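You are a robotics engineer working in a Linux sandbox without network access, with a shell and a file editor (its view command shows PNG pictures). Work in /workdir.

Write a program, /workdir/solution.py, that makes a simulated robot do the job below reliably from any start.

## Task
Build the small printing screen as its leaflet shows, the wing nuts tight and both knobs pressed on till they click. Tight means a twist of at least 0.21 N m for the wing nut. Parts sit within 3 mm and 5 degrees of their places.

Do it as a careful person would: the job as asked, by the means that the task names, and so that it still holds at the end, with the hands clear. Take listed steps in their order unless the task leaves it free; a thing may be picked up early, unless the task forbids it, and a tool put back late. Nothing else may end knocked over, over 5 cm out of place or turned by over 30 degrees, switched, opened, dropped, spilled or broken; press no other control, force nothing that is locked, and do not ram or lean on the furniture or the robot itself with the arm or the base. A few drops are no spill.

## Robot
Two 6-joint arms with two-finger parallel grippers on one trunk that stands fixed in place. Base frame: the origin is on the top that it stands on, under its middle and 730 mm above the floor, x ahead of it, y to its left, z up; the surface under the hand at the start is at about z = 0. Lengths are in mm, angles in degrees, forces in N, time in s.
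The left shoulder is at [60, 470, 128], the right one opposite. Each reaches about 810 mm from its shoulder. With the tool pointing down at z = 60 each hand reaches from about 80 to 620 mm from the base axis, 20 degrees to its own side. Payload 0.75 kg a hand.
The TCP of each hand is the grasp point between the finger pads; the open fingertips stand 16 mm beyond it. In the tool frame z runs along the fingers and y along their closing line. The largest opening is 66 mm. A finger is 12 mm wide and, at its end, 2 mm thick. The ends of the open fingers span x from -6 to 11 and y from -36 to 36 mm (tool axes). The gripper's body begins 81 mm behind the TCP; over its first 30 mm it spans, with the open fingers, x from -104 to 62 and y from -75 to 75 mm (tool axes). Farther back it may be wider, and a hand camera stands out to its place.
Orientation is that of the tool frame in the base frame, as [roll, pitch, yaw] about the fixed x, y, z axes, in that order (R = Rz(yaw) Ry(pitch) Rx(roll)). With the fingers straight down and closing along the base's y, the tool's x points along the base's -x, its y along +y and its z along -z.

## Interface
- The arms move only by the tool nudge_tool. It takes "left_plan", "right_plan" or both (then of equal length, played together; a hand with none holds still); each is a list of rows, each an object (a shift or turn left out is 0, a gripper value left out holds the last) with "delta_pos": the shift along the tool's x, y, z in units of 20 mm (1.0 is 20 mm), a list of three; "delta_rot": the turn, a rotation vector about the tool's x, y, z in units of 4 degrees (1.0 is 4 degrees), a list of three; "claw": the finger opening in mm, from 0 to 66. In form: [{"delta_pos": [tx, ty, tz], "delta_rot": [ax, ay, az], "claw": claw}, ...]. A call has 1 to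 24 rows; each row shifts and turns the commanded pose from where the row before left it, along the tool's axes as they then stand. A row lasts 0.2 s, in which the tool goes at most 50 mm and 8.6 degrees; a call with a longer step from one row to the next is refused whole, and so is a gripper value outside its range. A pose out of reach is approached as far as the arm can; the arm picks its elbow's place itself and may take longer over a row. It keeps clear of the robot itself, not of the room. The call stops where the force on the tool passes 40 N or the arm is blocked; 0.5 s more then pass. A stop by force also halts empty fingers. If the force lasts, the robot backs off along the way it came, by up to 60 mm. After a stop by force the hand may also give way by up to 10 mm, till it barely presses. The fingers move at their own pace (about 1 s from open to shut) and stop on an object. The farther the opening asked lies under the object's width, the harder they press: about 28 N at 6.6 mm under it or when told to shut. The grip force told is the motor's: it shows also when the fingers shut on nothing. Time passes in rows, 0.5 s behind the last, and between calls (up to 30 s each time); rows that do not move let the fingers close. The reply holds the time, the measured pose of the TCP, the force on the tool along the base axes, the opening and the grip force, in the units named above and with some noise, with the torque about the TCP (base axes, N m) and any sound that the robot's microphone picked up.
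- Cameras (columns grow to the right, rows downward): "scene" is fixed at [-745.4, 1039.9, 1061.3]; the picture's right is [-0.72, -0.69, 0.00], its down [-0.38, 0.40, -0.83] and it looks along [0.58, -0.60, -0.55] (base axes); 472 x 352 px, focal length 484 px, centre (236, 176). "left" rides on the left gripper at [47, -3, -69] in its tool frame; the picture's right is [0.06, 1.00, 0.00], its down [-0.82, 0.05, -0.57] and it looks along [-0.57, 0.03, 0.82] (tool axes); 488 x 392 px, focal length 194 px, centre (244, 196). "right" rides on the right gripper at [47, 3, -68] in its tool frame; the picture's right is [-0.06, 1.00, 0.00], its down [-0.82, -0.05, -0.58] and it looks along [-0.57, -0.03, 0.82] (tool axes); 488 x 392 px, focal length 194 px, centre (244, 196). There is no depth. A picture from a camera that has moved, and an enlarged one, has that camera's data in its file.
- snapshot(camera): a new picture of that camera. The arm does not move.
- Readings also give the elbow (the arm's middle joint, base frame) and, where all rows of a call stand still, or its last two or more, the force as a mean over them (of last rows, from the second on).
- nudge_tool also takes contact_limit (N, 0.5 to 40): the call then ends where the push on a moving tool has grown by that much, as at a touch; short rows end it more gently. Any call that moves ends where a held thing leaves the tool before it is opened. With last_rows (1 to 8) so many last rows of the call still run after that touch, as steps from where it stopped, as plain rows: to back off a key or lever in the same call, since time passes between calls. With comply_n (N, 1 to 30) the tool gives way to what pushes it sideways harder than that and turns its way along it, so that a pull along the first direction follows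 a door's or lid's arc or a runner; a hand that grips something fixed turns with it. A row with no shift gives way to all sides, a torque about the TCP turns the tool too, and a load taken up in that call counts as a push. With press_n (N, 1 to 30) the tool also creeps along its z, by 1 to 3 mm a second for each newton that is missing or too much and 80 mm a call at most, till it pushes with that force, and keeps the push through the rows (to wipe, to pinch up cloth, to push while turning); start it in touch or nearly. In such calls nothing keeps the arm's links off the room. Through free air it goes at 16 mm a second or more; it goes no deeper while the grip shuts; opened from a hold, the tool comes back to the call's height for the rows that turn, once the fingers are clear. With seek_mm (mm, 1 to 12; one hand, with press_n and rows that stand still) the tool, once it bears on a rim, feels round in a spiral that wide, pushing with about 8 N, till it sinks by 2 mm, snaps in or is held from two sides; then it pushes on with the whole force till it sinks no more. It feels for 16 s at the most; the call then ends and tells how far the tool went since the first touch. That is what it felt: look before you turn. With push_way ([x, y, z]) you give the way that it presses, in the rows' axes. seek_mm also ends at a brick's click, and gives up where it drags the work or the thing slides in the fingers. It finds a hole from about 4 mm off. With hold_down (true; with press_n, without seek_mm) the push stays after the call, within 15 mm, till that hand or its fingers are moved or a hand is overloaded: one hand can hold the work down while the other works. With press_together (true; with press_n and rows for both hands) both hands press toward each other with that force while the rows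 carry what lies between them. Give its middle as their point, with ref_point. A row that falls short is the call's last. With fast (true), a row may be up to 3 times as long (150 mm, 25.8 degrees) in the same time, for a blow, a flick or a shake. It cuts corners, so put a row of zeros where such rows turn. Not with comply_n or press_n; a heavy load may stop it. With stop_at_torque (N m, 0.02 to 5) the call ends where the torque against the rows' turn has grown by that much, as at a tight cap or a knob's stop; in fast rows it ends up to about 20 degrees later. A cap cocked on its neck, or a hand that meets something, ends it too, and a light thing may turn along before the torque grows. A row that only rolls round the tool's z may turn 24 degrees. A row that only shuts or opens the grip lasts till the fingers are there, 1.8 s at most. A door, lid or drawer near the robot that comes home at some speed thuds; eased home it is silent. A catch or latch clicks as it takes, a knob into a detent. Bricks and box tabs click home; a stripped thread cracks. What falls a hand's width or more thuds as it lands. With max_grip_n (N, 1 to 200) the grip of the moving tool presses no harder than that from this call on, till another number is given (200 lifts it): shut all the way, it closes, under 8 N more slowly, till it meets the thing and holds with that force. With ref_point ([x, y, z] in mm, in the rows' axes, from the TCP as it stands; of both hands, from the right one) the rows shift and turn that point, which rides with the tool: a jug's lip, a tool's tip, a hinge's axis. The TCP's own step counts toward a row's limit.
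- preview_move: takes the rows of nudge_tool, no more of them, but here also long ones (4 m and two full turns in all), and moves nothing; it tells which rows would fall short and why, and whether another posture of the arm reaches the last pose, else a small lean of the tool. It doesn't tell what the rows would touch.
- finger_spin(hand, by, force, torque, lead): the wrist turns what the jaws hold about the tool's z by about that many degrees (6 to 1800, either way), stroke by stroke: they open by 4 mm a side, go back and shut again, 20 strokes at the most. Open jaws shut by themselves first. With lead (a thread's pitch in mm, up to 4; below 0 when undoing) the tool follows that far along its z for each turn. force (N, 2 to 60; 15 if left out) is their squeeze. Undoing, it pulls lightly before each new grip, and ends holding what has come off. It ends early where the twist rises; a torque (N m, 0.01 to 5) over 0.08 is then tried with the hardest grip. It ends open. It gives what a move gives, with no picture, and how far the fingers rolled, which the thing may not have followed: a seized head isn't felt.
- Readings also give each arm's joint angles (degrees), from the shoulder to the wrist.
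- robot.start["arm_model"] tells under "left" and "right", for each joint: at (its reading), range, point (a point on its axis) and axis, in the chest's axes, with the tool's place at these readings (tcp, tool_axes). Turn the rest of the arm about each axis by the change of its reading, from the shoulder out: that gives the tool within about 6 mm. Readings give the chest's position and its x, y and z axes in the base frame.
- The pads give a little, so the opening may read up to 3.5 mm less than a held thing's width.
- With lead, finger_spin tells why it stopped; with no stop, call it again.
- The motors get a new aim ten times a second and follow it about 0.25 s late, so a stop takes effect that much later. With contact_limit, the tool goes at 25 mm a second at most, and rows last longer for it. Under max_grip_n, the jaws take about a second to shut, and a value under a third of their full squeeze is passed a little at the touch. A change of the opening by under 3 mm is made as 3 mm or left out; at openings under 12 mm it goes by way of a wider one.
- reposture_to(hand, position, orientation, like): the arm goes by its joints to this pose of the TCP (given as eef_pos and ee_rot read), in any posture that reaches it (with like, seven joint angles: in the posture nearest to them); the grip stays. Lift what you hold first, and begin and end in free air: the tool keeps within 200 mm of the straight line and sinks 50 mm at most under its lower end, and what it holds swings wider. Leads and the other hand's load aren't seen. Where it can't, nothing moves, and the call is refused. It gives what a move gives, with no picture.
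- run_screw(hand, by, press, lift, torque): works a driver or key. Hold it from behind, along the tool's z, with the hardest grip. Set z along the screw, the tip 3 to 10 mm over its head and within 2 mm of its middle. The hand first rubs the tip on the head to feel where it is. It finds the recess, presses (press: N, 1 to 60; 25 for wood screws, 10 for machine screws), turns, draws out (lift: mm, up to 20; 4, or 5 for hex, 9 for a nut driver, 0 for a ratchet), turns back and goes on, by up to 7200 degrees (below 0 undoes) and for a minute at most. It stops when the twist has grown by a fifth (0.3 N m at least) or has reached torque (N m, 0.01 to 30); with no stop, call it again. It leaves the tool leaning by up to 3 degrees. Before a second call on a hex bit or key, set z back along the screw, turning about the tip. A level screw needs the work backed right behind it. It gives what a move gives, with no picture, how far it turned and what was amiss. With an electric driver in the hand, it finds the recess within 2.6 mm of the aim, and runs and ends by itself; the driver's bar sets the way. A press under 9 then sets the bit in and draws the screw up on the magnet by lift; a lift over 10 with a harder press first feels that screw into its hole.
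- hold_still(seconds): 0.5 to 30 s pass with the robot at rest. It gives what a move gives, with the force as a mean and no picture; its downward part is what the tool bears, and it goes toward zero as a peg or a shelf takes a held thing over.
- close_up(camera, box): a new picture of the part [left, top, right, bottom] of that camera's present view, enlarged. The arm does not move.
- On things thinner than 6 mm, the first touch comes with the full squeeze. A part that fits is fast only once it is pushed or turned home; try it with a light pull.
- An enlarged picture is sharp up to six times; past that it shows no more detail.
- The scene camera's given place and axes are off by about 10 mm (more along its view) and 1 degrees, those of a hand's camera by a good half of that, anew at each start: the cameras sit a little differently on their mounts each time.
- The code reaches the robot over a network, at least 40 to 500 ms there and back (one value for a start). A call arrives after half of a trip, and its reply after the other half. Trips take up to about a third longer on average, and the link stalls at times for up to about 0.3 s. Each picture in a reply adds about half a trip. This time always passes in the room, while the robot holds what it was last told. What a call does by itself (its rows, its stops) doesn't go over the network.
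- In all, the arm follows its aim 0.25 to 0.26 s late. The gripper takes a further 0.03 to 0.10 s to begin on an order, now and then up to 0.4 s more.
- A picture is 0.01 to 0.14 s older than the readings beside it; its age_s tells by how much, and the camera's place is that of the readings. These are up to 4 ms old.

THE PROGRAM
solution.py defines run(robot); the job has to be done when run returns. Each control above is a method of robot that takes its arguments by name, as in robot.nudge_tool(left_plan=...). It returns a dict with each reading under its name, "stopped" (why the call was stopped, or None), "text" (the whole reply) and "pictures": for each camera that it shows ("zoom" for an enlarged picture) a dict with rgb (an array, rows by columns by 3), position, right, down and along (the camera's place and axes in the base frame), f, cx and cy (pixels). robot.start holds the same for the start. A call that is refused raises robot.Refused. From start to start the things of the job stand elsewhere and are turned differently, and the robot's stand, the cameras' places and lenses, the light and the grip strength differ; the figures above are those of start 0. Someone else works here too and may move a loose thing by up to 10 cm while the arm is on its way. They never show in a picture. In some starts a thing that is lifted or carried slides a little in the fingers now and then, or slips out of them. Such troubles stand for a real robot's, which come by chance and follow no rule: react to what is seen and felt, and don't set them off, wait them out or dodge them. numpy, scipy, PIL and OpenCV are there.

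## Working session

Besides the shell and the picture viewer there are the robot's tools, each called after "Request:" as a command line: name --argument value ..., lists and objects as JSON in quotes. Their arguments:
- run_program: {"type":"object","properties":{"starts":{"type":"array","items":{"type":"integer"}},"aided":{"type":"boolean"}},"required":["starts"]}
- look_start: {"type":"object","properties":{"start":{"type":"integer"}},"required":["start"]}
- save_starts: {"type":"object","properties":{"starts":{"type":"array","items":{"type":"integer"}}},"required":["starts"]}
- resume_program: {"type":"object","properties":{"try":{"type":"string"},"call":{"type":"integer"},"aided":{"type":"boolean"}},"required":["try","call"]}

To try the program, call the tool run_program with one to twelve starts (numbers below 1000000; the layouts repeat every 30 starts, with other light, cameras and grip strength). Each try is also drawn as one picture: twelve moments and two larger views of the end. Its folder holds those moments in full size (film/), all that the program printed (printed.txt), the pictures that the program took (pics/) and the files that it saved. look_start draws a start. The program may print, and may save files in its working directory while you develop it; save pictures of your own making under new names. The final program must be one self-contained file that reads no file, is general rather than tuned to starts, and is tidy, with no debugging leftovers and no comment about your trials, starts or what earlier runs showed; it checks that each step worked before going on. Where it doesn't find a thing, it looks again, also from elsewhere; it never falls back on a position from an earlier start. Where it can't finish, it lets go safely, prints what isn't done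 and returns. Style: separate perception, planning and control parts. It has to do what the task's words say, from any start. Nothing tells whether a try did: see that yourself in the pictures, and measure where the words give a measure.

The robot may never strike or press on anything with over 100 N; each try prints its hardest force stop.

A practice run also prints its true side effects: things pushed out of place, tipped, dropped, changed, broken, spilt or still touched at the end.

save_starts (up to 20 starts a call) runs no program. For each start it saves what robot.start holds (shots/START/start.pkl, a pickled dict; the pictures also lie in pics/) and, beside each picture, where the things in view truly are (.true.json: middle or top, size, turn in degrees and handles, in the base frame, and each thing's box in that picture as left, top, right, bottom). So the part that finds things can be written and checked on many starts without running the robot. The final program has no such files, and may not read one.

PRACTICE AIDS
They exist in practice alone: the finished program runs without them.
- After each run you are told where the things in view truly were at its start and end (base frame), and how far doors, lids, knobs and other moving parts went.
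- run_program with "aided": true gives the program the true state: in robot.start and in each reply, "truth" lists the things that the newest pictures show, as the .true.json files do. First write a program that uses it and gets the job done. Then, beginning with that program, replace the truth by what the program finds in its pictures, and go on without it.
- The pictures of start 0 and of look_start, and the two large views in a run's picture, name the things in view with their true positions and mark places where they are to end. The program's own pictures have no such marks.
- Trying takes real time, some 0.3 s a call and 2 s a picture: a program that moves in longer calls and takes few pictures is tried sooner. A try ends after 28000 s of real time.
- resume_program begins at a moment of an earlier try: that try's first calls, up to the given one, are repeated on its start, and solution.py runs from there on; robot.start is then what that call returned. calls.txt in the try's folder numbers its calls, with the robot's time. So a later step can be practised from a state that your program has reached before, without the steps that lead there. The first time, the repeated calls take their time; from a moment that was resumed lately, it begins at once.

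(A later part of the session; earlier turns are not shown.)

```bash
cd /workdir; cat src/a_geometry.py src/b_models.py src/b_parts.py
```

```text
"""Builds the small printing screen: bars, washers, wing nuts and knobs go on the stencil panel.

Parts of this file, in order: geometry, part models, perception, planning, control, the job.
Lengths are in mm, angles in degrees, poses are 4x4 matrices in the base frame.
"""
import copy
import functools
import itertools

import cv2
import numpy as np
from scipy.ndimage import map_coordinates
from scipy.optimize import least_squares
from scipy.spatial import ConvexHull
from scipy.spatial.transform import Rotation

# ======================================================================================
# Geometry and arm kinematics
# ======================================================================================


def rot_x(a):
    c, s = np.cos(np.radians(a)), np.sin(np.radians(a))
    return np.array([[1, 0, 0], [0, c, -s], [0, s, c]])


def rot_y(a):
    c, s = np.cos(np.radians(a)), np.sin(np.radians(a))
    return np.array([[c, 0, s], [0, 1, 0], [-s, 0, c]])


def rot_z(a):
    c, s = np.cos(np.radians(a)), np.sin(np.radians(a))
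    return np.array([[c, -s, 0], [s, c, 0], [0, 0, 1]])


def rot_of(vector):
    return Rotation.from_rotvec(np.array(vector, float), degrees=True).as_matrix()


def vector_of(R):
    return Rotation.from_matrix(R).as_rotvec(degrees=True)


def pose(R=None, p=(0, 0, 0)):
    T = np.eye(4)
    if R is not None:
        T[:3, :3] = R
    T[:3, 3] = p
    return T


def shift(x=0.0, y=0.0, z=0.0):
    return pose(None, (x, y, z))


def flat_pose(x, y, yaw, z=0.0):
    return pose(rot_z(yaw), (x, y, z))


def twist(v):
    """The pose of a rotation vector and a shift."""
    return pose(rot_of(v[:3]), v[3:6])


def inverse(T):
    return pose(T[:3, :3].T, -T[:3, :3].T @ T[:3, 3])


def apply(T, X):
    return np.asarray(X, float) @ T[:3, :3].T + T[:3, 3]


def blend(A, B, t):
    R = A[:3, :3] @ rot_of(t * vector_of(A[:3, :3].T @ B[:3, :3]))
    return pose(R, A[:3, 3] + t * (B[:3, 3] - A[:3, 3]))


def pose_error(goal, T):
    """The shift and the turn (base axes) that lead from T to the goal."""
    return np.r_[goal[:3, 3] - T[:3, 3], vector_of(goal[:3, :3] @ T[:3, :3].T)]


def heading(v):
    return float(np.degrees(np.arctan2(v[1], v[0])))


def yaw_of(T):
    return heading(T[:3, 0])


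def levelled(T, z=None):
    return flat_pose(T[0, 3], T[1, 3], yaw_of(T), T[2, 3] if z is None else z)


def tilt_of(T):
    return float(np.degrees(np.arccos(np.clip(T[2, 2], -1, 1))))


def wrap(a, period=360.0):
    return (a + period / 2) % period - period / 2


def norm(v):
    return float(np.linalg.norm(v))


def unit(v):
    return v / (np.linalg.norm(v, axis=-1, keepdims=True) + 1e-12)


def tool_pose(p, yaw, lean=0.0):
    """Fingers down, camera looking toward `yaw`; a positive lean lowers the camera's side."""
    return pose(rot_z(yaw) @ rot_y(180.0 - lean), p)


SHOULDER = {"left": np.array([60.0, 470.0, 128.0]), "right": np.array([60.0, -470.0, 128.0])}
UPPER_ARM, ELBOW_OFFSET, FOREARM, HAND = 305.85, 11.227, 300.0, 199.8
JOINT_LOW = np.array([-170.0, -98.0, 24.0, -170.0, 12.0, -171.0])
JOINT_HIGH = np.array([170.0, 66.0, 170.0, 170.0, 122.0, 171.0])
JOINT_SIGN = {"left": np.array([-1, 1, 1, -1, 1, -1]), "right": np.ones(6)}


def chain(side, q):
    """The tool's pose, and a point and the axis of each joint."""
    base = rot_z(q[0])
    shoulder = SHOULDER[side]
    elbow = shoulder + base @ rot_y(q[1] + ELBOW_OFFSET)[:, 2] * UPPER_ARM
    fore = base @ rot_y(q[1] + q[2])
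    wrist = elbow + fore[:, 2] * FOREARM
    bent = fore @ rot_z(q[3]) @ rot_y(q[4])
    points = np.array([shoulder, shoulder, elbow, wrist, wrist, wrist])
    axes = np.array([base[:, 2], base[:, 1], base[:, 1], fore[:, 2], bent[:, 1], bent[:, 2]])
    return pose(bent @ rot_z(q[5]), wrist + bent[:, 2] * HAND), points, axes


def forward(side, q):
    return chain(side, q)[0]


def solve_joints(side, T):
    """The elbow-up joint angles for a tool pose, or None beyond the arm's length."""
    w = T[:3, 3] - T[:3, 2] * HAND - SHOULDER[side]
    cosine = (w @ w - UPPER_ARM ** 2 - FOREARM ** 2) / (2 * UPPER_ARM * FOREARM)
    if abs(cosine) > 1:
        return None
    bend = np.arccos(cosine)
    upper = np.arctan2(np.hypot(w[0], w[1]), w[2]) - np.arctan2(
        FOREARM * np.sin(bend), UPPER_ARM + FOREARM * cosine)
    q = [heading(w), np.degrees(upper) - ELBOW_OFFSET, np.degrees(bend) + ELBOW_OFFSET]
    M = (rot_z(q[0]) @ rot_y(q[1] + q[2])).T @ T[:3, :3]
    return np.array(q + [heading(M[:, 2]), tilt_of(M), heading((-M[2, 0], M[2, 1]))])


def within_limits(q, margin=0.0):
    return q is not None and bool(np.all(q > JOINT_LOW + margin) and np.all(q < JOINT_HIGH - margin))


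def jacobian(side, q):
    """Shift (mm) and turn (degrees) of the tool for each degree of each joint."""
    T, points, axes = chain(side, q)
    return np.vstack([np.radians(np.cross(axes, T[:3, 3] - points)).T, axes.T])


def gravity_load(side, q):
    """About the torque (N m) that the arm's weight puts on each joint."""
    T, points, axes = chain(side, q)
    masses = ((0.3 * points[1] + 0.7 * points[2], 0.8, 2), ((points[2] + points[3]) / 2, 0.85, 3),
              (points[3] + 85 * T[:3, 2], 0.8, 6))
    load = np.zeros(6)
    for centre, mass, joints in masses:
        arm = centre - points[:joints]
        load[:joints] += 9.81e-3 * mass * (arm[:, 0] * axes[:joints, 1] - arm[:, 1] * axes[:joints, 0])
    return load
# ======================================================================================
# Part models: convex pieces and drawn lines, to be matched with edges in the pictures
# ======================================================================================


class Solid:
    """A convex hull whose edges are rounded by adding a ball to it."""

    def __init__(self, points, rounding=0.0, crease=1.0, weight=1.0):
        points = np.asarray(points, float)
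        hull = ConvexHull(points)
        normals = hull.equations[:, :3]
        self.planes = np.unique(np.round(hull.equations, 5), axis=0) - [0, 0, 0, rounding]
        self.edges = []
        for face, neighbours in enumerate(hull.neighbors):
            for corner, other in enumerate(neighbours):
                flatness = normals[face] @ normals[other]
                if other > face and flatness < 0.99999:
                    a, b = points[np.delete(hull.simplices[face], corner)]
                    self.edges.append((a, b, normals[face], normals[other], rounding,
                                       weight, weight * crease * (flatness < 0.85)))

    def hides(self, eye, X, margin):
        """Which of the points lie behind or in this solid, grown by the margin."""
        at_eye = self.planes[:, :3] @ eye + self.planes[:, 3] - margin
        rate = (X - eye) @ self.planes[:, :3].T
        t = -at_eye / np.where(np.abs(rate) < 1e-9, 1e-9, rate)
        enter = np.where(rate < 0, t, 0).max(1)
        return enter < np.where(rate >= 0, t, 1).min(1)

    def faces_touched(self, X):
        depth = X @ self.planes[:, :3].T + self.planes[:, 3]
        return (depth.max(1) < 0.05) * (depth > -1.2).sum(1)


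class Line:
    """An outline on a face, such as a hole or a print."""

    planes = None

    def __init__(self, points, normal=(0, 0, 1), weight=1.0, closed=True):
        normal = unit(np.array(normal, float))
        ends = np.roll(points, -1, 0) if closed else points[1:]
        self.edges = [(a, b, normal, normal, 0.0, weight, weight) for a, b in zip(points, ends)]


def moved(piece, T):
    """A copy of a solid or a line at another pose."""
    other, R = copy.copy(piece), T[:3, :3]
    other.edges = [(apply(T, a), apply(T, b), R @ n1, R @ n2, *rest) for a, b, n1, n2, *rest in piece.edges]
    if piece.planes is not None:
        other.planes = piece.planes @ inverse(T)
    return other


class Model:
    def __init__(self, pieces):
        self.pieces = pieces
        self.solids = [(k, piece) for k, piece in enumerate(pieces) if piece.planes is not None]
        rows = []
        for k, piece in enumerate(pieces):
            for a, b, *rest in piece.edges:
                cuts = np.linspace(a, b, int(norm(b - a) / 6) + 2)
                rows += [(p, q, *rest, k) for p, q in zip(cuts, cuts[1:])]
        (self.a, self.b, self.n1, self.n2, self.rounding, self.outline_weight, self.crease_weight,
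         self.owner) = (np.array(column) for column in zip(*rows))

    def lowest(self, T):
        return float((apply(T, self.a)[:, 2] - self.rounding).min())

    def hides(self, eye, X, margin):
        hidden = np.zeros(len(X), bool)
        for _, solid in self.solids:
            hidden |= solid.hides(eye, X, margin)
        return hidden

    def edges_seen_from(self, eye):
        """Ends, weights and pieces of the outlines and creases that face the eye."""
        ray = eye - (self.a + self.b) / 2
        front1 = (self.n1 * ray).sum(1) + self.rounding > 0
        front2 = (self.n2 * ray).sum(1) + self.rounding > 0
        outline = front1 != front2
        slant = np.minimum((self.n1 * unit(ray)).sum(1), (self.n2 * unit(ray)).sum(1))
        weight = np.where(outline, self.outline_weight, self.crease_weight * (slant > 0.12))
        out = unit(self.n1 + self.n2)
        across = unit(np.cross(self.b - self.a, ray))
        across *= np.sign((across * out).sum(1, keepdims=True))
        bulge = np.where(outline[:, None], across, out) * self.rounding[:, None]
        keep = weight > 0
        return (self.a + bulge)[keep], (self.b + bulge)[keep], weight[keep], self.owner[keep]

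    def self_hidden(self, eye, X, owner):
        hidden = np.zeros(len(X), bool)
        for k, solid in self.solids:
            other = owner != k
            drawn = np.array([piece.planes is None for piece in self.pieces])[owner]
            hidden |= other & solid.hides(eye, X, -0.1)
            hidden |= other & ~drawn & (solid.faces_touched(X) == 1)
        return hidden


def circle(radius, z, x=0.0, y=0.0, sides=32):
    a = np.radians(np.arange(sides) * 360 / sides)
    return np.c_[x + radius * np.cos(a), y + radius * np.sin(a), np.full(sides, z)]


def turned(profile, x=0.0, y=0.0, sides=32, **style):
    """A body of revolution from (radius, height) pairs."""
    return Solid(np.vstack([circle(r, z, x, y, sides) for r, z in profile]), **style)


def box(half_x, half_y, low, high, rounding=0.0, x=0.0, y=0.0, **style):
    r = rounding
    corners = itertools.product((x + r - half_x, x + half_x - r), (y + r - half_y, y + half_y - r),
                                (low + r, high - r))
    return Solid(list(corners), rounding, **style)


def flat(points, z):
    return np.c_[np.array(points, float), np.full(len(points), z)]


def rectangle(half_x, half_y):
    return np.array([(half_x, half_y), (-half_x, half_y), (-half_x, -half_y), (half_x, -half_y)], float)


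STUDS = rectangle(116, 86)
PANEL_TOP, PRINT_TOP, STUD_TOP = 2.0, 1.2, 30.2
BAR_HEIGHT, PEG_HEIGHT, WASHER_HEIGHT = 20.0, 12.0, 2.5
LEAVES = [[(3.3, -42.2), (30.3, -37.1), (43.5, -17.7), (19.2, -21.5)],
          [(3.3, -19.2), (25.8, -14.3), (36.9, 5.1), (16.2, 1.2)],
          [(3.4, 3.5), (21.2, 8.4), (30.3, 27.9), (13.3, 24.2)],
          [(3.3, 26.2), (16.5, 31.2), (23.6, 50.7), (10.5, 47.0)]]
NUT_WING = [(5.1, 1.3), (10.8, 3), (16.5, 11.3), (16.3, 15), (15.4, 17.1), (13.7, 18), (10.5, 17.9), (9.3, 17.2), (5, 7.5)]
WING_TIPS = np.array([(16.5, 0, 13), (-16.5, 0, 13)])


def stud(x=0.0, y=0.0, base=0.0):
    """A stud, with heights counted from `base` above the table."""
    shank = turned([(3, PANEL_TOP - base), (3, STUD_TOP - 1.7 - base), (2, STUD_TOP - base)], x, y, 24, crease=0)
    return [shank, Line(circle(2, STUD_TOP - base, x, y, 24), weight=2)]


def peg(foot):
    return turned([(4, foot), (4, foot + PEG_HEIGHT - 1), (3, foot + PEG_HEIGHT)], sides=24, crease=0.3)


def panel_model():
    leaves = [Line(flat(np.array(leaf) * (mirror, 1), PRINT_TOP)) for leaf in LEAVES for mirror in (1, -1)]
    outlines = [Line(flat(rectangle(130, 100), PANEL_TOP), weight=0.4), Line(flat(rectangle(102, 72), PANEL_TOP - 0.1))]
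    return Model(outlines + leaves + [piece for x, y in STUDS for piece in stud(x, y)])


def bar_model(half, low, *extras):
    """A bar whose lapped ends keep the ten millimetres above `low`; the shoulders' edges hardly show."""
    body = box(half - 28.9, 14, 0, BAR_HEIGHT, 0.5, crease=0.4)
    body.edges = [edge for edge in body.edges if edge[0][1] == edge[1][1]]
    pieces = [body, *extras]
    for way in (1, -1):
        pieces += [box(14.45, 14, low, low + 10, 0.5, way * (half - 14.45), crease=0.4),
                   Line(circle(3.8, low + 10, way * (half - 14)), weight=3),
                   Line(circle(3.8, low, way * (half - 14)), (0, 0, -1), 3)]
    return Model(pieces)


def washer_model():
    return Model([turned([(11, 0), (11, WASHER_HEIGHT)], sides=48, crease=0.6), Line(circle(3.35, WASHER_HEIGHT))])


def nut_model():
    wings = [Solid([(mirror * x, y, z) for x, z in NUT_WING for y in (-1.3, 1.3)], crease=0.2) for mirror in (1, -1)]
    return Model([turned([(7, 0), (7, 8)], crease=0.5), Line(circle(3.1, 0), (0, 0, -1), 0.5),
                  Line(circle(3.1, 8), weight=0.5)] + wings)


def knob_model():
    return Model([turned([(8.9, 0), (8.9, 17.2)], crease=0), turned([(10.7, 19.5), (10.7, 26.7)], rounding=3.3, crease=0)])


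PANEL = panel_model()
FINGERTIP, PAD_MIDDLE = 15.5, 3.5
FINGER_OUTLINE = np.array([(12.95, 12.7, -8), (8.43, 1.56, 16.05), (8.61, -0.06, 15.46),
                           (-1.23, -0.15, 15.25), (-9.65, 2.23, -8)])
FINGER = Model([Solid([(8.5, 1.6, 16), (8.6, 0, 15.5), (-1.2, -0.1, 15.3), (-1.2, 1.6, 16),
                       (22.5, 36, -58), (22.5, 7, -58), (-28, 7.3, -58), (-28, 36, -58)]),
                Solid([(x, y, z) for x, z in ((20, -33), (29, -46), (33, -60), (33, -75), (-28, -75), (-28, -58))
                       for y in (7, 36)])])


def finger_outlines(gap):
    return Model([Line((FINGER_OUTLINE + (0, gap / 2, 0)) * (1, side, 1), (1, 0, -1), closed=False)
                  for side in (1, -1)])


def finger_blockers(tool, gap):
    return [(FINGER, tool @ np.diag([1.0, side, 1, 1]) @ shift(y=gap / 2), 0.7) for side in (1, -1)]
# ======================================================================================
# The kinds of parts, their places on the panel, and what is known about the table
# ======================================================================================


class Kind:
    """A kind of part.

    Its seats are poses on the panel. The pins that it goes on are given in a seat's frame, and `drop`
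    is the height over the seat at which it meets their tips. Besides upright it can rest in the given
    stances, and it rights itself when it is let go with a tilt of up to `topple`.
    """

    def __init__(self, name, model, size, seats, pins, drop, stances=(), topple=0):
        self.name, self.model, self.seats = name, model, seats
        self.pins, self.drop, self.topple = Model(pins), drop, topple
        self.size = np.array(size, float)
        self.middle = np.array([0, 0, size[2] / 2])
        self.corners = np.array(list(itertools.product((-0.5, 0.5), (-0.5, 0.5), (0, 1)))) * self.size
        self.stances = [self.resting(R) for R in (np.eye(3), *stances)]

    def resting(self, R):
        """The pose with this orientation that has its middle over the origin and touches the height 0."""
        return pose(R, (*-(R @ self.middle)[:2], -self.model.lowest(pose(R))))


FRAME_TOP = PANEL_TOP + BAR_HEIGHT
WASHER_TOP = FRAME_TOP + WASHER_HEIGHT
LONG_BAR = Kind("long bar", bar_model(130, 0), (260, 28, 20), [shift(0, y, PANEL_TOP) for y in (86, -86)],
                stud(116, 0, PANEL_TOP) + stud(-116, 0, PANEL_TOP), STUD_TOP - PANEL_TOP,
                [rot_x(90), rot_x(-90), rot_x(180)], 45)
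SHORT_BAR = Kind("short bar", bar_model(100, 10, peg(BAR_HEIGHT)), (200, 28, 32),
                 [flat_pose(x, 0, 90, PANEL_TOP) for x in (116, -116)],
                 stud(86, 0, PANEL_TOP) + stud(-86, 0, PANEL_TOP), STUD_TOP - PANEL_TOP - 10, [rot_x(90), rot_x(-90)], 45)
WASHER = Kind("washer", washer_model(), (22, 22, WASHER_HEIGHT), [shift(x, y, FRAME_TOP) for x, y in STUDS],
              stud(base=FRAME_TOP), STUD_TOP - FRAME_TOP, topple=45)
NUT = Kind("wing nut", nut_model(), (33, 14, 18), [shift(x, y, WASHER_TOP) for x, y in STUDS],
           stud(base=WASHER_TOP), STUD_TOP - WASHER_TOP, [rot_x(90), rot_x(180)], 27)
KNOB = Kind("knob", knob_model(), (28, 28, 30), [shift(x, 0, FRAME_TOP) for x in (116, -116)],
            [peg(0)], PEG_HEIGHT, [rot_x(90), rot_x(180)], 15)
BARS, SMALL_PARTS = (LONG_BAR, SHORT_BAR), (WASHER, NUT, KNOB)
LEAFLET_ORDER = BARS + SMALL_PARTS
RAIL_TOP = 17.0


class Part:
    """One part: loose, or on a seat of the panel, and there perhaps made fast."""

    def __init__(self, kind, T, seen=True):
        self.kind, self.pose, self.seen_closely = kind, T, seen
        self.seat, self.fast = None, False

    @property
    def middle(self):
        return apply(self.pose, self.kind.middle)

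    @property
    def upright(self):
        return tilt_of(self.pose) < 20

    def blocks(self):
        """Upright boxes round the part: each the pose of its foot, half length, half width and top."""
        T, corners = self.pose, self.kind.corners
        foot = flat_pose(*self.middle[:2], yaw_of(T) if abs(T[2, 0]) < 0.9 else 0)
        boxes = []
        if self.kind is SHORT_BAR:
            corners = np.minimum(corners, (np.inf, np.inf, BAR_HEIGHT))
            tip = apply(T, (0, 0, BAR_HEIGHT + PEG_HEIGHT - 4))
            boxes.append((shift(*tip[:2]), 5, 5, tip[2] + 4))
        corners = apply(inverse(foot) @ T, corners)
        if not self.seen_closely:
            return [(foot, 17, 17, corners[:, 2].max())]
        low, high = corners.min(0), corners.max(0)
        return [(foot @ shift(*(low + high)[:2] / 2), *(high - low)[:2] / 2, high[2])] + boxes

    def outline(self):
        """Points on the table round the part's edge."""
        foot, half_x, half_y, _ = self.blocks()[0]
        along = np.linspace(-half_x, half_x, int(half_x / 8) + 2)
        return apply(foot, [(x, y, 0) for x in along for y in (-half_y, half_y)])


def gap_to_blocks(X, blocks):
    """How far the points stay beside or above the boxes."""
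    if not len(blocks) or not len(X):
        return np.inf
    feet, half_x, half_y, top = (np.array(column) for column in zip(*blocks))
    Y = (X[None, :, :2] - feet[:, None, :2, 3]) @ feet[:, :2, :2]
    beside = np.abs(Y) - np.c_[half_x, half_y][:, None]
    beside = np.linalg.norm(np.maximum(beside, 0), axis=2) + np.minimum(beside.max(2), 0)
    return float(np.maximum(beside, X[:, 2] - top[:, None]).min())


def panel_block(T):
    return T, 130, 100, PANEL_TOP


class Scene:
    """The panel, the parts, the washers' rest, and a map of the distance to all other things on the table."""

    def __init__(self):
        self.panel, self.rest, self.elbow_room = None, None, None
        self.parts = []

    def move_panel(self, T):
        for part in self.mounted():
            part.pose = T @ inverse(self.panel) @ part.pose
        self.panel = T

    def seat_pose(self, kind, seat):
        return self.panel @ kind.seats[seat]

    def loose(self, kind=None):
        return [part for part in self.parts if part.seat is None and kind in (None, part.kind)]

    def mounted(self, kind=None):
        return [part for part in self.parts if part.seat is not None and kind in (None, part.kind)]

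    def open_seats(self, kind):
        taken = [part.seat for part in self.mounted(kind)]
        return [seat for seat in range(len(kind.seats)) if seat not in taken]

    def unfinished_seats(self, kind):
        finished = [part.seat for part in self.mounted(kind) if part.fast]
        return [seat for seat in range(len(kind.seats)) if seat not in finished]

    def blocks(self, without=()):
        blocks = [(self.panel @ shift(x, y), 3, 3, STUD_TOP) for x, y in STUDS]
        return blocks + [block for part in self.parts if part not in without for block in part.blocks()]

    def blockers(self, without=(), margin=0.5):
        return [(part.kind.model, part.pose, margin) for part in self.parts if part not in without and part.seen_closely]

    def before(self, part):
        """The things that may hide a part: the studs, and the parts that it does not rest on."""
        foot = part.kind.model.lowest(part.pose)
        below = [other for other in self.parts if other.blocks()[0][3] < foot + 4]
        return [(PANEL, self.panel, 0.3)] + self.blockers([part] + below)

    def assembly(self):
        """The model of the panel with its bars and washers, and those parts."""
        parts = [part for part in self.mounted() if part.kind in (*BARS, WASHER)]
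        pieces = [moved(piece, part.kind.seats[part.seat]) for part in parts for piece in part.kind.model.pieces]
        return Model(PANEL.pieces + pieces), parts

    def floor_under(self, p, without=()):
        """The height of whatever lies under a point."""
        floors = [panel_block(self.panel)]
        floors += [part.blocks()[0] for part in self.parts if part.kind in BARS and part not in without]
        if self.rest is not None:
            floors.append((self.rest, 75, 55, RAIL_TOP))
        point = np.array([[p[0], p[1], -1e3]])
        return max([0.0] + [floor[3] for floor in floors if gap_to_blocks(point, [floor]) <= 0])
```

```bash
cd /workdir; cat src/c_edges.py src/e_detect.py src/e_map.py src/e_stock.py
```

```text
# ======================================================================================
# Perception: pictures, and fitting a model's pose to their edges
# ======================================================================================


def contrast(a, b):
    """How unlike two colours (in linear light) look."""
    return 260 * np.linalg.norm(a ** 0.22 - b ** 0.22, axis=-1)


class Picture:
    """A picture, its camera's pose, and the posed models that may hide things in it."""

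    def __init__(self, data, camera, blockers=()):
        self.rgb = np.ascontiguousarray(data["rgb"][..., :3])
        self.f, self.centre = data["f"], np.array([data["cx"], data["cy"]], float)
        self.size = np.array(self.rgb.shape[1::-1])
        self.camera, self.blockers = camera, list(blockers)
        self.light = cv2.GaussianBlur(((self.rgb.astype(np.float32) + 14) / 269) ** 2.4, (0, 0), 0.8)
        steps = contrast(self.light[2:], self.light[:-2])
        self.faint = 3.0 + 1.5 * float(np.percentile(steps, 40))

    def relative_to(self, frame):
        """The same picture with all poses given in another frame."""
        other, back = copy.copy(self), inverse(frame)
        other.camera = back @ self.camera
        other.blockers = [(model, back @ T, margin) for model, T, margin in self.blockers]
        return other

    def project(self, X):
        Y = apply(inverse(self.camera), X)
        return self.centre + self.f * Y[..., :2] / np.maximum(Y[..., 2:], 1e-3)

    def inside(self, uv, border=3.0):
        return np.all((uv > border) & (uv < self.size - border), axis=-1)

    def on_plane(self, uv, z):
        """Where the rays through these pixels meet the height z."""
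        uv = np.asarray(uv, float)
        rays = np.concatenate([(uv - self.centre) / self.f, np.ones_like(uv[..., :1])], -1) @ self.camera[:3, :3].T
        return self.camera[:3, 3] + rays * (z - self.camera[2, 3]) / np.minimum(rays[..., 2:], -1e-3)

    def hidden(self, X, extra=()):
        hidden = np.zeros(len(X), bool)
        for model, T, margin in self.blockers + list(extra):
            back = inverse(T)
            hidden |= model.hides(apply(back, self.camera[:3, 3]), apply(back, X), margin)
        return hidden

    def shows(self, X, border=3.0):
        return self.inside(self.project(X), border) & ~self.hidden(X)

    def colours(self, uv):
        grid = (uv - 0.5).astype(np.float32)
        return cv2.remap(self.light, grid[..., 0], grid[..., 1], cv2.INTER_LINEAR, borderMode=cv2.BORDER_REPLICATE)


def edge_samples(picture, model, T, blockers, limit=350):
    """Evenly spaced points (model frame) on the edges that the picture should show."""
    eye = apply(inverse(T), picture.camera[:3, 3])
    a, b, weight, owner = model.edges_seen_from(eye)
    ua, ub = picture.project(apply(T, a)), picture.project(apply(T, b))
    length = np.linalg.norm(ub - ua, axis=1) * (picture.inside(ua) | picture.inside(ub))
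    ends = np.cumsum(np.minimum(length, 200))
    if not len(ends) or ends[-1] < 10:
        return np.zeros((0, 3)), np.zeros((0, 3)), np.zeros(0)
    step = max(2.0, ends[-1] / limit)
    places = np.arange(step / 2, ends[-1], step)
    k = np.searchsorted(ends, places)
    X = b[k] + (a - b)[k] * ((ends[k] - places) / np.minimum(length[k], 200))[:, None]
    world = apply(T, X)
    keep = picture.inside(picture.project(world), 4) & ~model.self_hidden(eye, X, owner[k])
    keep &= ~picture.hidden(world, blockers)
    return X[keep], unit(b - a)[k][keep], weight[k][keep]


def match_edges(picture, world, along, reach):
    """For each point: the nearest strong edge across its line, the line's normal, the edge's clarity."""
    uv = picture.project(world)
    tangent = unit(picture.project(world + 0.05 * along) - uv)
    normal = np.c_[tangent[:, 1], -tangent[:, 0]]
    offsets = np.arange(-np.ceil(reach) - 2, np.ceil(reach) + 2.1, 0.5)
    line = uv[:, None] + normal[:, None] * offsets[None, :, None]
    profile = sum(picture.colours(line + tangent[:, None] * s) for s in (-1.5, 0, 1.5)) / 3
    slope = np.linalg.norm(profile[:, 4:] - profile[:, :-4], axis=2)
    left, middle, right = slope[:, :-2], slope[:, 1:-1], slope[:, 2:]
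    offsets, strength = offsets[3:-3], contrast(profile[:, 5:-1], profile[:, 1:-5])
    merit = np.sqrt(strength) * np.exp(-0.7 * (offsets / reach) ** 2) * ((middle >= left) & (middle > right))
    rows, k = np.arange(len(uv)), merit.argmax(1)
    a, b, c = left[rows, k], middle[rows, k], right[rows, k]
    offset = offsets[k] + 0.25 * np.clip((c - a) / np.maximum(2 * b - a - c, 1e-9), -1, 1)
    clarity = np.clip(strength[rows, k] / picture.faint - 1, 0, 1) * (merit[rows, k] > 0)
    return uv + normal * offset[:, None], normal, clarity


class Fit:
    """A fitted pose, the share of its edges that were found, and how well the edges fix it."""

    def __init__(self, T, quality=0.0, count=0, information=None):
        self.pose, self.quality, self.count, self.information = T, quality, count, information


def fit_model(pictures, model, start, spread, search, prior=None, blockers=()):
    """Moves the model from `start` till its edges lie on those of the pictures.

    The spread says how far the pose may lie from the prior: turns about and shifts along the
    base axes at the model's origin. The search lists how far (mm) to look for edges in each round.
    """
    prior = start if prior is None else prior
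    stiffness = 1 / np.array(spread, float) ** 2
    fit = Fit(start)
    for distance in search:
        T, matches = fit.pose, []
        for picture in pictures:
            X, along, weight = edge_samples(picture, model, T, blockers)
            if len(X) > 5:
                depth = np.median(apply(inverse(picture.camera) @ T, X)[:, 2])
                scale = picture.f / depth
                reach = float(np.clip(distance * scale, 2.0, 60.0))
                found = match_edges(picture, apply(T, X), along @ T[:3, :3].T, reach)
                matches.append((picture, X, weight, reach, 0.25 + 0.08 * scale, *found))
        if not matches:
            return Fit(T)
        for _ in range(3):
            H, g, found, total = np.zeros((6, 6)), np.zeros(6), 0.0, 0.0
            for picture, X, weight, reach, noise, edge, normal, clarity in matches:
                world = apply(T, X)
                Y = apply(inverse(picture.camera), world)
                miss = ((edge - picture.project(world)) * normal).sum(1)
                pull = np.c_[normal, -(normal * Y[:, :2]).sum(1) / Y[:, 2]] * (picture.f / Y[:, 2:])
                pull = pull @ picture.camera[:3, :3].T
                J = np.c_[np.radians(np.cross(world - T[:3, 3], pull)), pull]
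                w = weight * clarity / (1 + (miss / max(reach / 3, noise)) ** 2) ** 2
                w *= min(1.0, 40 / weight.sum()) / max(noise, reach / 10) ** 2
                H += J.T @ (J * w[:, None])
                g += J.T @ (w * miss)
                found += (weight * clarity * np.exp(-(miss / (2.5 * noise)) ** 2)).sum()
                total += weight.sum()
            back = pose_error(prior, T)[[3, 4, 5, 0, 1, 2]]
            step = np.linalg.solve(H + np.diag(stiffness), g + stiffness * back)
            T = pose(rot_of(step[:3]) @ T[:3, :3], T[:3, 3] + step[3:])
        fit = Fit(T, found / total, sum(len(match[1]) for match in matches), H)
    return fit


def camera_pose(data):
    U, _, V = np.linalg.svd(np.c_[data["right"], data["down"], data["along"]])
    return pose(U @ V, data["position"])
# ======================================================================================
# Perception: finding the parts
# ======================================================================================

STENCIL = Model([Line(flat(rectangle(102, 72), PANEL_TOP))])


def mask_picture(picture, mask):
    """A picture that shows only this mask."""
    data = {"rgb": np.dstack([mask.astype(np.uint8) * 200] * 3), "f": picture.f,
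            "cx": picture.centre[0], "cy": picture.centre[1]}
    return Picture(data, picture.camera, picture.blockers)


def stencil_mask(picture):
    """The largest blue patch, with its holes filled."""
    r, g, b = np.moveaxis(cv2.GaussianBlur(picture.rgb, (0, 0), 1).astype(float), 2, 0)
    blue = ((b - r) / (b + r + 10) > 0.23) & (b > 0.95 * g) & (b > 50)
    outlines, _ = cv2.findContours(blue.astype(np.uint8), cv2.RETR_EXTERNAL, cv2.CHAIN_APPROX_NONE)
    mask = np.zeros(blue.shape, np.uint8)
    if outlines:
        cv2.drawContours(mask, [max(outlines, key=cv2.contourArea)], -1, 1, -1)
    return mask


def pixels_of(mask):
    return np.argwhere(mask)[:, ::-1] + 0.5


def footprint(picture, mask, z):
    """Middle, length, width and heading of the smallest rectangle round a mask laid at height z."""
    X = picture.on_plane(pixels_of(mask), z)[:, :2].astype(np.float32)
    middle, (a, b), angle = cv2.minAreaRect(X)
    return np.array(middle), max(a, b), min(a, b), angle + 90 * (b > a)


def find_panel(picture, guess=None, model=PANEL):
    """The panel's pose from its blue stencil and the print on it, or None."""
    mask, spread = stencil_mask(picture), (4, 4, 4, 30, 30, 20) if model is PANEL else (1, 1, 4, 30, 30, 2)
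    if mask.sum() < 400:
        return None
    middle, _, _, angle = footprint(picture, mask, PANEL_TOP)
    starts = [flat_pose(*middle, angle), flat_pose(*middle, angle + 90)] + ([] if guess is None else [guess])
    rough = [fit_model([mask_picture(picture, mask)], STENCIL, T, spread, (40, 25, 12, 6, 3)) for T in starts]
    rough = max(rough, key=lambda fit: fit.quality * fit.count).pose
    fits = [fit_model([picture], model, rough @ pose(rot_z(turn)), spread, (5, 3, 2, 1, 1)) for turn in (0, 180)]
    best = max(fits, key=lambda fit: fit.quality)
    return best if best.quality > (0.6 if model is PANEL else 0.5) and best.count > 100 else None
# ======================================================================================
# Perception: the table seen from above
# ======================================================================================

CELL = 2.0
GRID = np.stack(np.meshgrid(np.arange(-40, 760, CELL), np.arange(-820, 760, CELL), indexing="ij"), -1)


def cells_of(X):
    """Row and column of the map's cells under these points."""
    cells = np.round((np.asarray(X)[..., :2] - GRID[0, 0]) / CELL).astype(int)
    return tuple(np.moveaxis(np.clip(cells, 0, np.array(GRID.shape[:2]) - 1), -1, 0))


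def cells_under(T, half_x, half_y):
    mask = np.zeros(GRID.shape[:2], np.uint8)
    corners = (apply(T, flat(rectangle(half_x, half_y), 0))[:, :2] - GRID[0, 0]) / CELL
    return cv2.fillConvexPoly(mask, np.round(corners[:, ::-1]).astype(np.int32), 1) > 0


def distances(mask):
    """How far (mm) each cell is from the mask."""
    return CELL * np.minimum(cv2.distanceTransform((~mask).astype(np.uint8), cv2.DIST_L2, 5), 1e3)


def grown(mask, margin):
    return distances(mask) <= margin


def opened(mask, width):
    """The parts of a mask that are at least this wide."""
    return grown(distances(~mask) > width / 2, width / 2)


def filled(mask):
    outlines, _ = cv2.findContours(mask.astype(np.uint8), cv2.RETR_EXTERNAL, cv2.CHAIN_APPROX_NONE)
    return cv2.drawContours(np.zeros(mask.shape, np.uint8), outlines, -1, 1, -1) > 0


def tints(picture):
    """Redness, blueness and brightness (all as logarithms) of each pixel; NaN where a finger is."""
    light = np.log(cv2.GaussianBlur(picture.rgb.astype(np.float32), (0, 0), 0.7) + 4)
    tint = np.dstack([light[..., 0] - light[..., 1], light[..., 2] - light[..., 1], light[..., 1]])
    coarse = np.ones(picture.size[::-1] // 4)
    rays = np.c_[(4 * pixels_of(coarse) - picture.centre) / picture.f, np.ones(coarse.size)]
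    hidden = picture.hidden(apply(picture.camera, 150 * rays)).reshape(coarse.shape).astype(np.uint8)
    tint[cv2.resize(cv2.dilate(hidden, np.ones((3, 3))), tuple(picture.size)) > 0] = np.nan
    return tint


def table_tint(pictures):
    """The table's redness and blueness: the commonest in these pictures."""
    values = np.concatenate([tints(picture)[::3, ::3, :2].reshape(-1, 2) for picture in pictures])
    middle = np.nanmedian(values, axis=0)
    for _ in range(4):
        middle = values[np.linalg.norm(values - middle, axis=1) < 0.06].mean(0)
    return middle


def is_wood(red, blue):
    return (red - blue > 0.2) & (red > 0.09) & (red + blue > -0.2)


class TableMap:
    """Tints, less the table's own, of the plane at height z as most of the pictures show it."""

    def __init__(self, pictures, z=7.0):
        X = np.dstack([GRID, np.full(GRID.shape[:2], z)])
        layers = []
        for picture in pictures:
            tint = tints(picture)
            tint[..., :2] -= picture.table_tint
            bare = np.linalg.norm(tint[..., :2], axis=2) < 0.07
            tint[..., 2] -= np.median(tint[..., 2][bare]) if bare.any() else np.nanmedian(tint[..., 2])
            uv = picture.project(X).astype(np.float32) - 0.5
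            layer = cv2.remap(tint, uv[..., 0], uv[..., 1], cv2.INTER_LINEAR, borderValue=(np.nan,) * 3)
            layer[unit(picture.camera[:3, 3] - X)[..., 2] < 0.5] = np.nan
            layers.append(layer)
        layers = np.array(layers)
        wooden = is_wood(layers[..., 0], layers[..., 1]).sum(0)
        layers.sort(axis=0)
        count = np.isfinite(layers).sum(0, keepdims=True)
        middle = sum(np.take_along_axis(layers, np.maximum(k, 0), 0)[0] for k in ((count - 1) // 2, count // 2)) / 2
        self.seen = count[0, ..., 0] > 0
        self.red, self.blue, self.light = np.moveaxis(np.nan_to_num(middle), 2, 0)
        self.wood = is_wood(self.red, self.blue)
        self.solid_wood = wooden > 0.82 * count[0, ..., 0]
        self.bare = self.seen & (np.hypot(self.red, self.blue) < 0.1)

    def board(self, known):
        """The cells of the washers' rest: wood outside the known cells that is much wider than a bar."""
        wood = filled(self.wood & ~known)
        return grown(opened(wood, 84), 24) & wood

    def strips(self, known):
        """Pose and length of each straight wooden strip outside the known cells."""
        found, wood = [], self.solid_wood & ~known
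        for _ in range(8):
            labels, stats = cv2.connectedComponentsWithStats(opened(wood, 12).astype(np.uint8))[1:3]
            if len(stats) < 2 or stats[1:, -1].max() * CELL ** 2 < 1800:
                break
            X = GRID[labels == 1 + stats[1:, -1].argmax()]
            angles = np.radians(np.arange(0, 180, 1.5))
            across = X @ [-np.sin(angles), np.cos(angles)]
            lines = [(np.convolve(np.bincount(((a - a.min()) / CELL).astype(int)), np.hanning(19), "same"), a)
                     for a in across.T]
            k = int(np.argmax([votes.max() for votes, _ in lines]))
            votes, a = lines[k]
            T = flat_pose(*X[np.abs(a - a.min() - CELL * (votes.argmax() + 0.5)) < 16].mean(0), np.degrees(angles[k]))
            steps = np.arange(-270, 271, CELL)
            axis = sum((self.wood & ~known)[cells_of(apply(T, np.c_[steps, 0 * steps + y, steps]))] for y in (-6, 0, 6))
            ends = np.r_[steps[0], steps[np.convolve(axis, np.ones(3), "same") < 3], steps[-1]]
            low, high = ends[ends <= 0].max(), ends[ends >= 0].min()
            found.append((T @ shift(x=(low + high) / 2), high - low - 2 * CELL))
            wood = wood & ~cells_under(found[-1][0], (high - low) / 2 + 6, 21)
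        return found

    def spots(self, known):
        """Place and brightness of the grey or black spots outside the known cells, the clearest first."""
        def above_surroundings(values, scale):
            coded = np.clip(128 + values * scale, 0, 255).astype(np.uint8)
            return values - (cv2.medianBlur(coded, 35) - 128.0) / scale
        light = above_surroundings(self.light, 80)
        grey = np.minimum(above_surroundings(self.blue, 400), self.blue + 0.12 * cv2.blur(self.wood * 1.0, (25, 25)))
        mark = np.clip(grey / 0.08 - 0.25, 0, 1) * (self.red > -0.1)
        mark = np.minimum(mark + np.clip(-light / 0.2 - 1.7, 0, 1) * ~grown(self.wood, 10), 1) * (self.seen & ~known)
        strength = cv2.GaussianBlur(mark, (0, 0), 4) - cv2.GaussianBlur(mark, (0, 0), 12)
        peaks = (strength == cv2.dilate(strength, np.ones((13, 13)))) & (strength > 0.25)
        shade = cv2.GaussianBlur(mark * light, (0, 0), 4) / (cv2.GaussianBlur(mark, (0, 0), 4) + 1e-6)
        return [(GRID[peaks][k], shade[peaks][k]) for k in np.argsort(-strength[peaks])]
# ======================================================================================
# Perception: telling the parts apart and taking stock
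# ======================================================================================


def best_fit(pictures, model, starts, spread, search, blockers=()):
    """Tries all starts roughly and goes on with the few best."""
    def merit(fit):
        return fit.quality * min(1.0, fit.count / 60)
    rough = [(fit_model(pictures, model, T, spread, search[:-2], T, blockers), T) for T in starts]
    rough = sorted(rough, key=lambda tried: -merit(tried[0]))[:3]
    return max((fit_model(pictures, model, fit.pose, spread, search[-3:], T, blockers) for fit, T in rough), key=merit)


def bar_from_strip(pictures, T, length):
    """The bar that a wooden strip on the map is, or None."""
    pictures = sorted(pictures, key=lambda p: norm(p.camera[:3, 3] - T[:3, 3]) + 1e3 * ~p.shows(T[None, :3, 3], 20)[0])[:3]
    fits = []
    for kind in BARS:
        spare = kind.size[0] - length
        if -45 < spare < 110:
            play = max(abs(spare) / 2, 8)
            starts = [T @ shift(x=way * play) @ stance for way in (-1, 0, 1) for stance in kind.stances]
            fit = best_fit(pictures, kind.model, starts, (0.5, 0.5, 4, 8, 8, 1), (7, 5, 3, 2, 1.5))
            upside_down = 0.04 * (tilt_of(fit.pose) > 20)
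            fits.append((fit.quality - upside_down - 0.002 * abs(spare), kind, fit.pose))
    quality, kind, T = max(fits, key=lambda fit: fit[0], default=(0, None, None))
    return Part(kind, T) if quality > 0.33 else None


def small_part_at(picture, p, floor, likely, blockers=()):
    """The small part that an enlarged picture shows near p, or None; the likely kind is tried first."""
    fits = []
    for kind in sorted(SMALL_PARTS, key=lambda kind: kind is not likely):
        if fits and fits[0][0].quality > 0.7:
            break
        starts = []
        for stance in kind.stances:
            round_about = kind is not NUT and abs(stance[2, 2]) > 0.5
            period = 1 if round_about else 180 if abs(stance[2, 2]) > 0.5 else 360
            starts += [flat_pose(p[0], p[1], yaw, floor) @ stance for yaw in range(0, period, 30)]
        fits.append((best_fit([picture], kind.model, starts, (3, 3, 30, 10, 10, 2), (7, 5, 3, 1.5, 0.8, 0.4), blockers), kind))
    note('fits', *[f'{kind.name} {fit.quality:.2f}' for fit, kind in fits])
    fit, kind = max(fits, key=lambda found: found[0].quality + 0.05 * (found[1] is likely))
    return Part(kind, fit.pose) if fit.quality > 0.55 else None


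def near_misses(picture, kind, T):
    """Poses that a fit may have taken for this one: a bar slid along, or a washer's two rims mixed up."""
    if kind in BARS:
        return [T @ shift(x=x) for x in sorted(range(-15, 16, 3), key=abs)]
    sight, right = unit(T[:3, 3] - picture.camera[:3, 3]), picture.camera[:3, 0]
    errors = itertools.product((0, -3, 3), (0, -5, 5)) if kind is WASHER else [(0, 0)]
    return [shift(*depth * sight) @ turned_about(T[:3, 3], rot_of(tilt * right)) @ T for depth, tilt in errors]


def fit_in_fingers(pictures, kind, held):
    """Where a part sits between the fingers, given where it was last; all poses are in the tool's frame."""
    search, prior = (5, 3, 2, 1.2, 0.7, 0.4), squared(kind, held)
    spread = (1 if kind in BARS else 2, 6, 2 if kind in BARS else 3, 4, 1, 4)
    fit = fit_model(pictures, kind.model, held, spread, search, prior)
    if fit.quality < 0.62:
        slides = [shift(x, 0, z) @ prior for x, z in ((7, 0), (-7, 0), (0, 6), (0, -5))]
        slides += [pose(rot_y(turn)) @ prior for turn in ((-8, 8) if kind in BARS else (-25, 25))]
        again = best_fit(pictures, kind.model, slides, (3, 12, 4, 6, 1, 5), search)
        fit = again if again.quality > fit.quality + 0.08 else fit
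    T, search = fit.pose, (0.6, 0.4, 0.3)
    if kind in BARS:
        T, search = squared(kind, T) @ shift(x=(held[:3, 3] - T[:3, 3]) @ T[:3, 0]), (1.5, 1, 0.6, 0.4)
    fits = [fit_model(pictures, kind.model, start, spread, search) for start in near_misses(pictures[0], kind, T)]
    return fits[int(np.argmax([fit.quality - 0.0015 * k for k, fit in enumerate(fits)]))]


def cells_of_part(part, margin):
    foot, half_x, half_y, _ = part.blocks()[0]
    return cells_under(foot, half_x + margin, half_y + margin)


def large_patches(mask, area):
    labels, stats = cv2.connectedComponentsWithStats(mask.astype(np.uint8))[1:3]
    return mask & (stats[labels, -1] * CELL ** 2 > area)


def rough_part(scene, p, shade):
    """A small part as far as the map tells: dark ones are knobs, those on the rest are washers."""
    floor = scene.floor_under(p)
    kind = KNOB if shade < -0.42 else WASHER if floor == RAIL_TOP else NUT
    return Part(kind, shift(p[0], p[1], floor), seen=False)


def find_panel_again(scene, pictures):
    """Follows the panel where it has been moved."""
    model = scene.assembly()[0]
    fits = [find_panel(picture, scene.panel, model) for picture in sorted(pictures, key=lambda p: -int(stencil_mask(p).sum()))[:3]]
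    best = max((fit for fit in fits if fit), key=lambda fit: fit.quality, default=None)
    note('panel again', [fit and round(fit.quality, 2) for fit in fits], best and pose_error(best.pose, scene.panel))
    scene.move_panel(levelled(best.pose if best else scene.panel, 0))


def survey_table(scene, room, pictures):
    """Fills in the scene and the room's limits from pictures of the whole table."""
    find_panel_again(scene, pictures)
    table = TableMap(pictures)
    panel = cells_under(scene.panel, 136, 106)
    board = table.board(grown(panel, 8))
    if board.any():
        middle, (a, b), angle = cv2.minAreaRect(GRID[board].astype(np.float32))
        scene.rest = flat_pose(*middle, angle + 90 * (b > a))
    bulky = opened(table.seen & ~table.bare & ~table.wood & ~panel & ~board, 44)
    frame = [cells_of_part(bar, 10) for bar in scene.mounted() if bar.kind in BARS]
    strips = table.strips(np.any([grown(bulky, 6), grown(board, 4)] + frame, axis=0))
    bars = [bar_from_strip(pictures, T, length) for T, length in strips]
    scene.parts = scene.mounted() + [bar for bar in bars if bar]
    known = panel | grown(board, 4)
    for bar in scene.parts:
        known |= cells_of_part(bar, 12)
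    fixed = bulky | large_patches(grown(opened(table.seen & ~table.bare & ~known, 8), 3), 2600)
    room.take_limits(fixed)
    scene.elbow_room = distances(fixed | board | ~table.seen)
    scene.parts += [rough_part(scene, p, shade) for p, shade in table.spots(known & ~board | grown(fixed, 8))
                    if room.on_table(p)]
```

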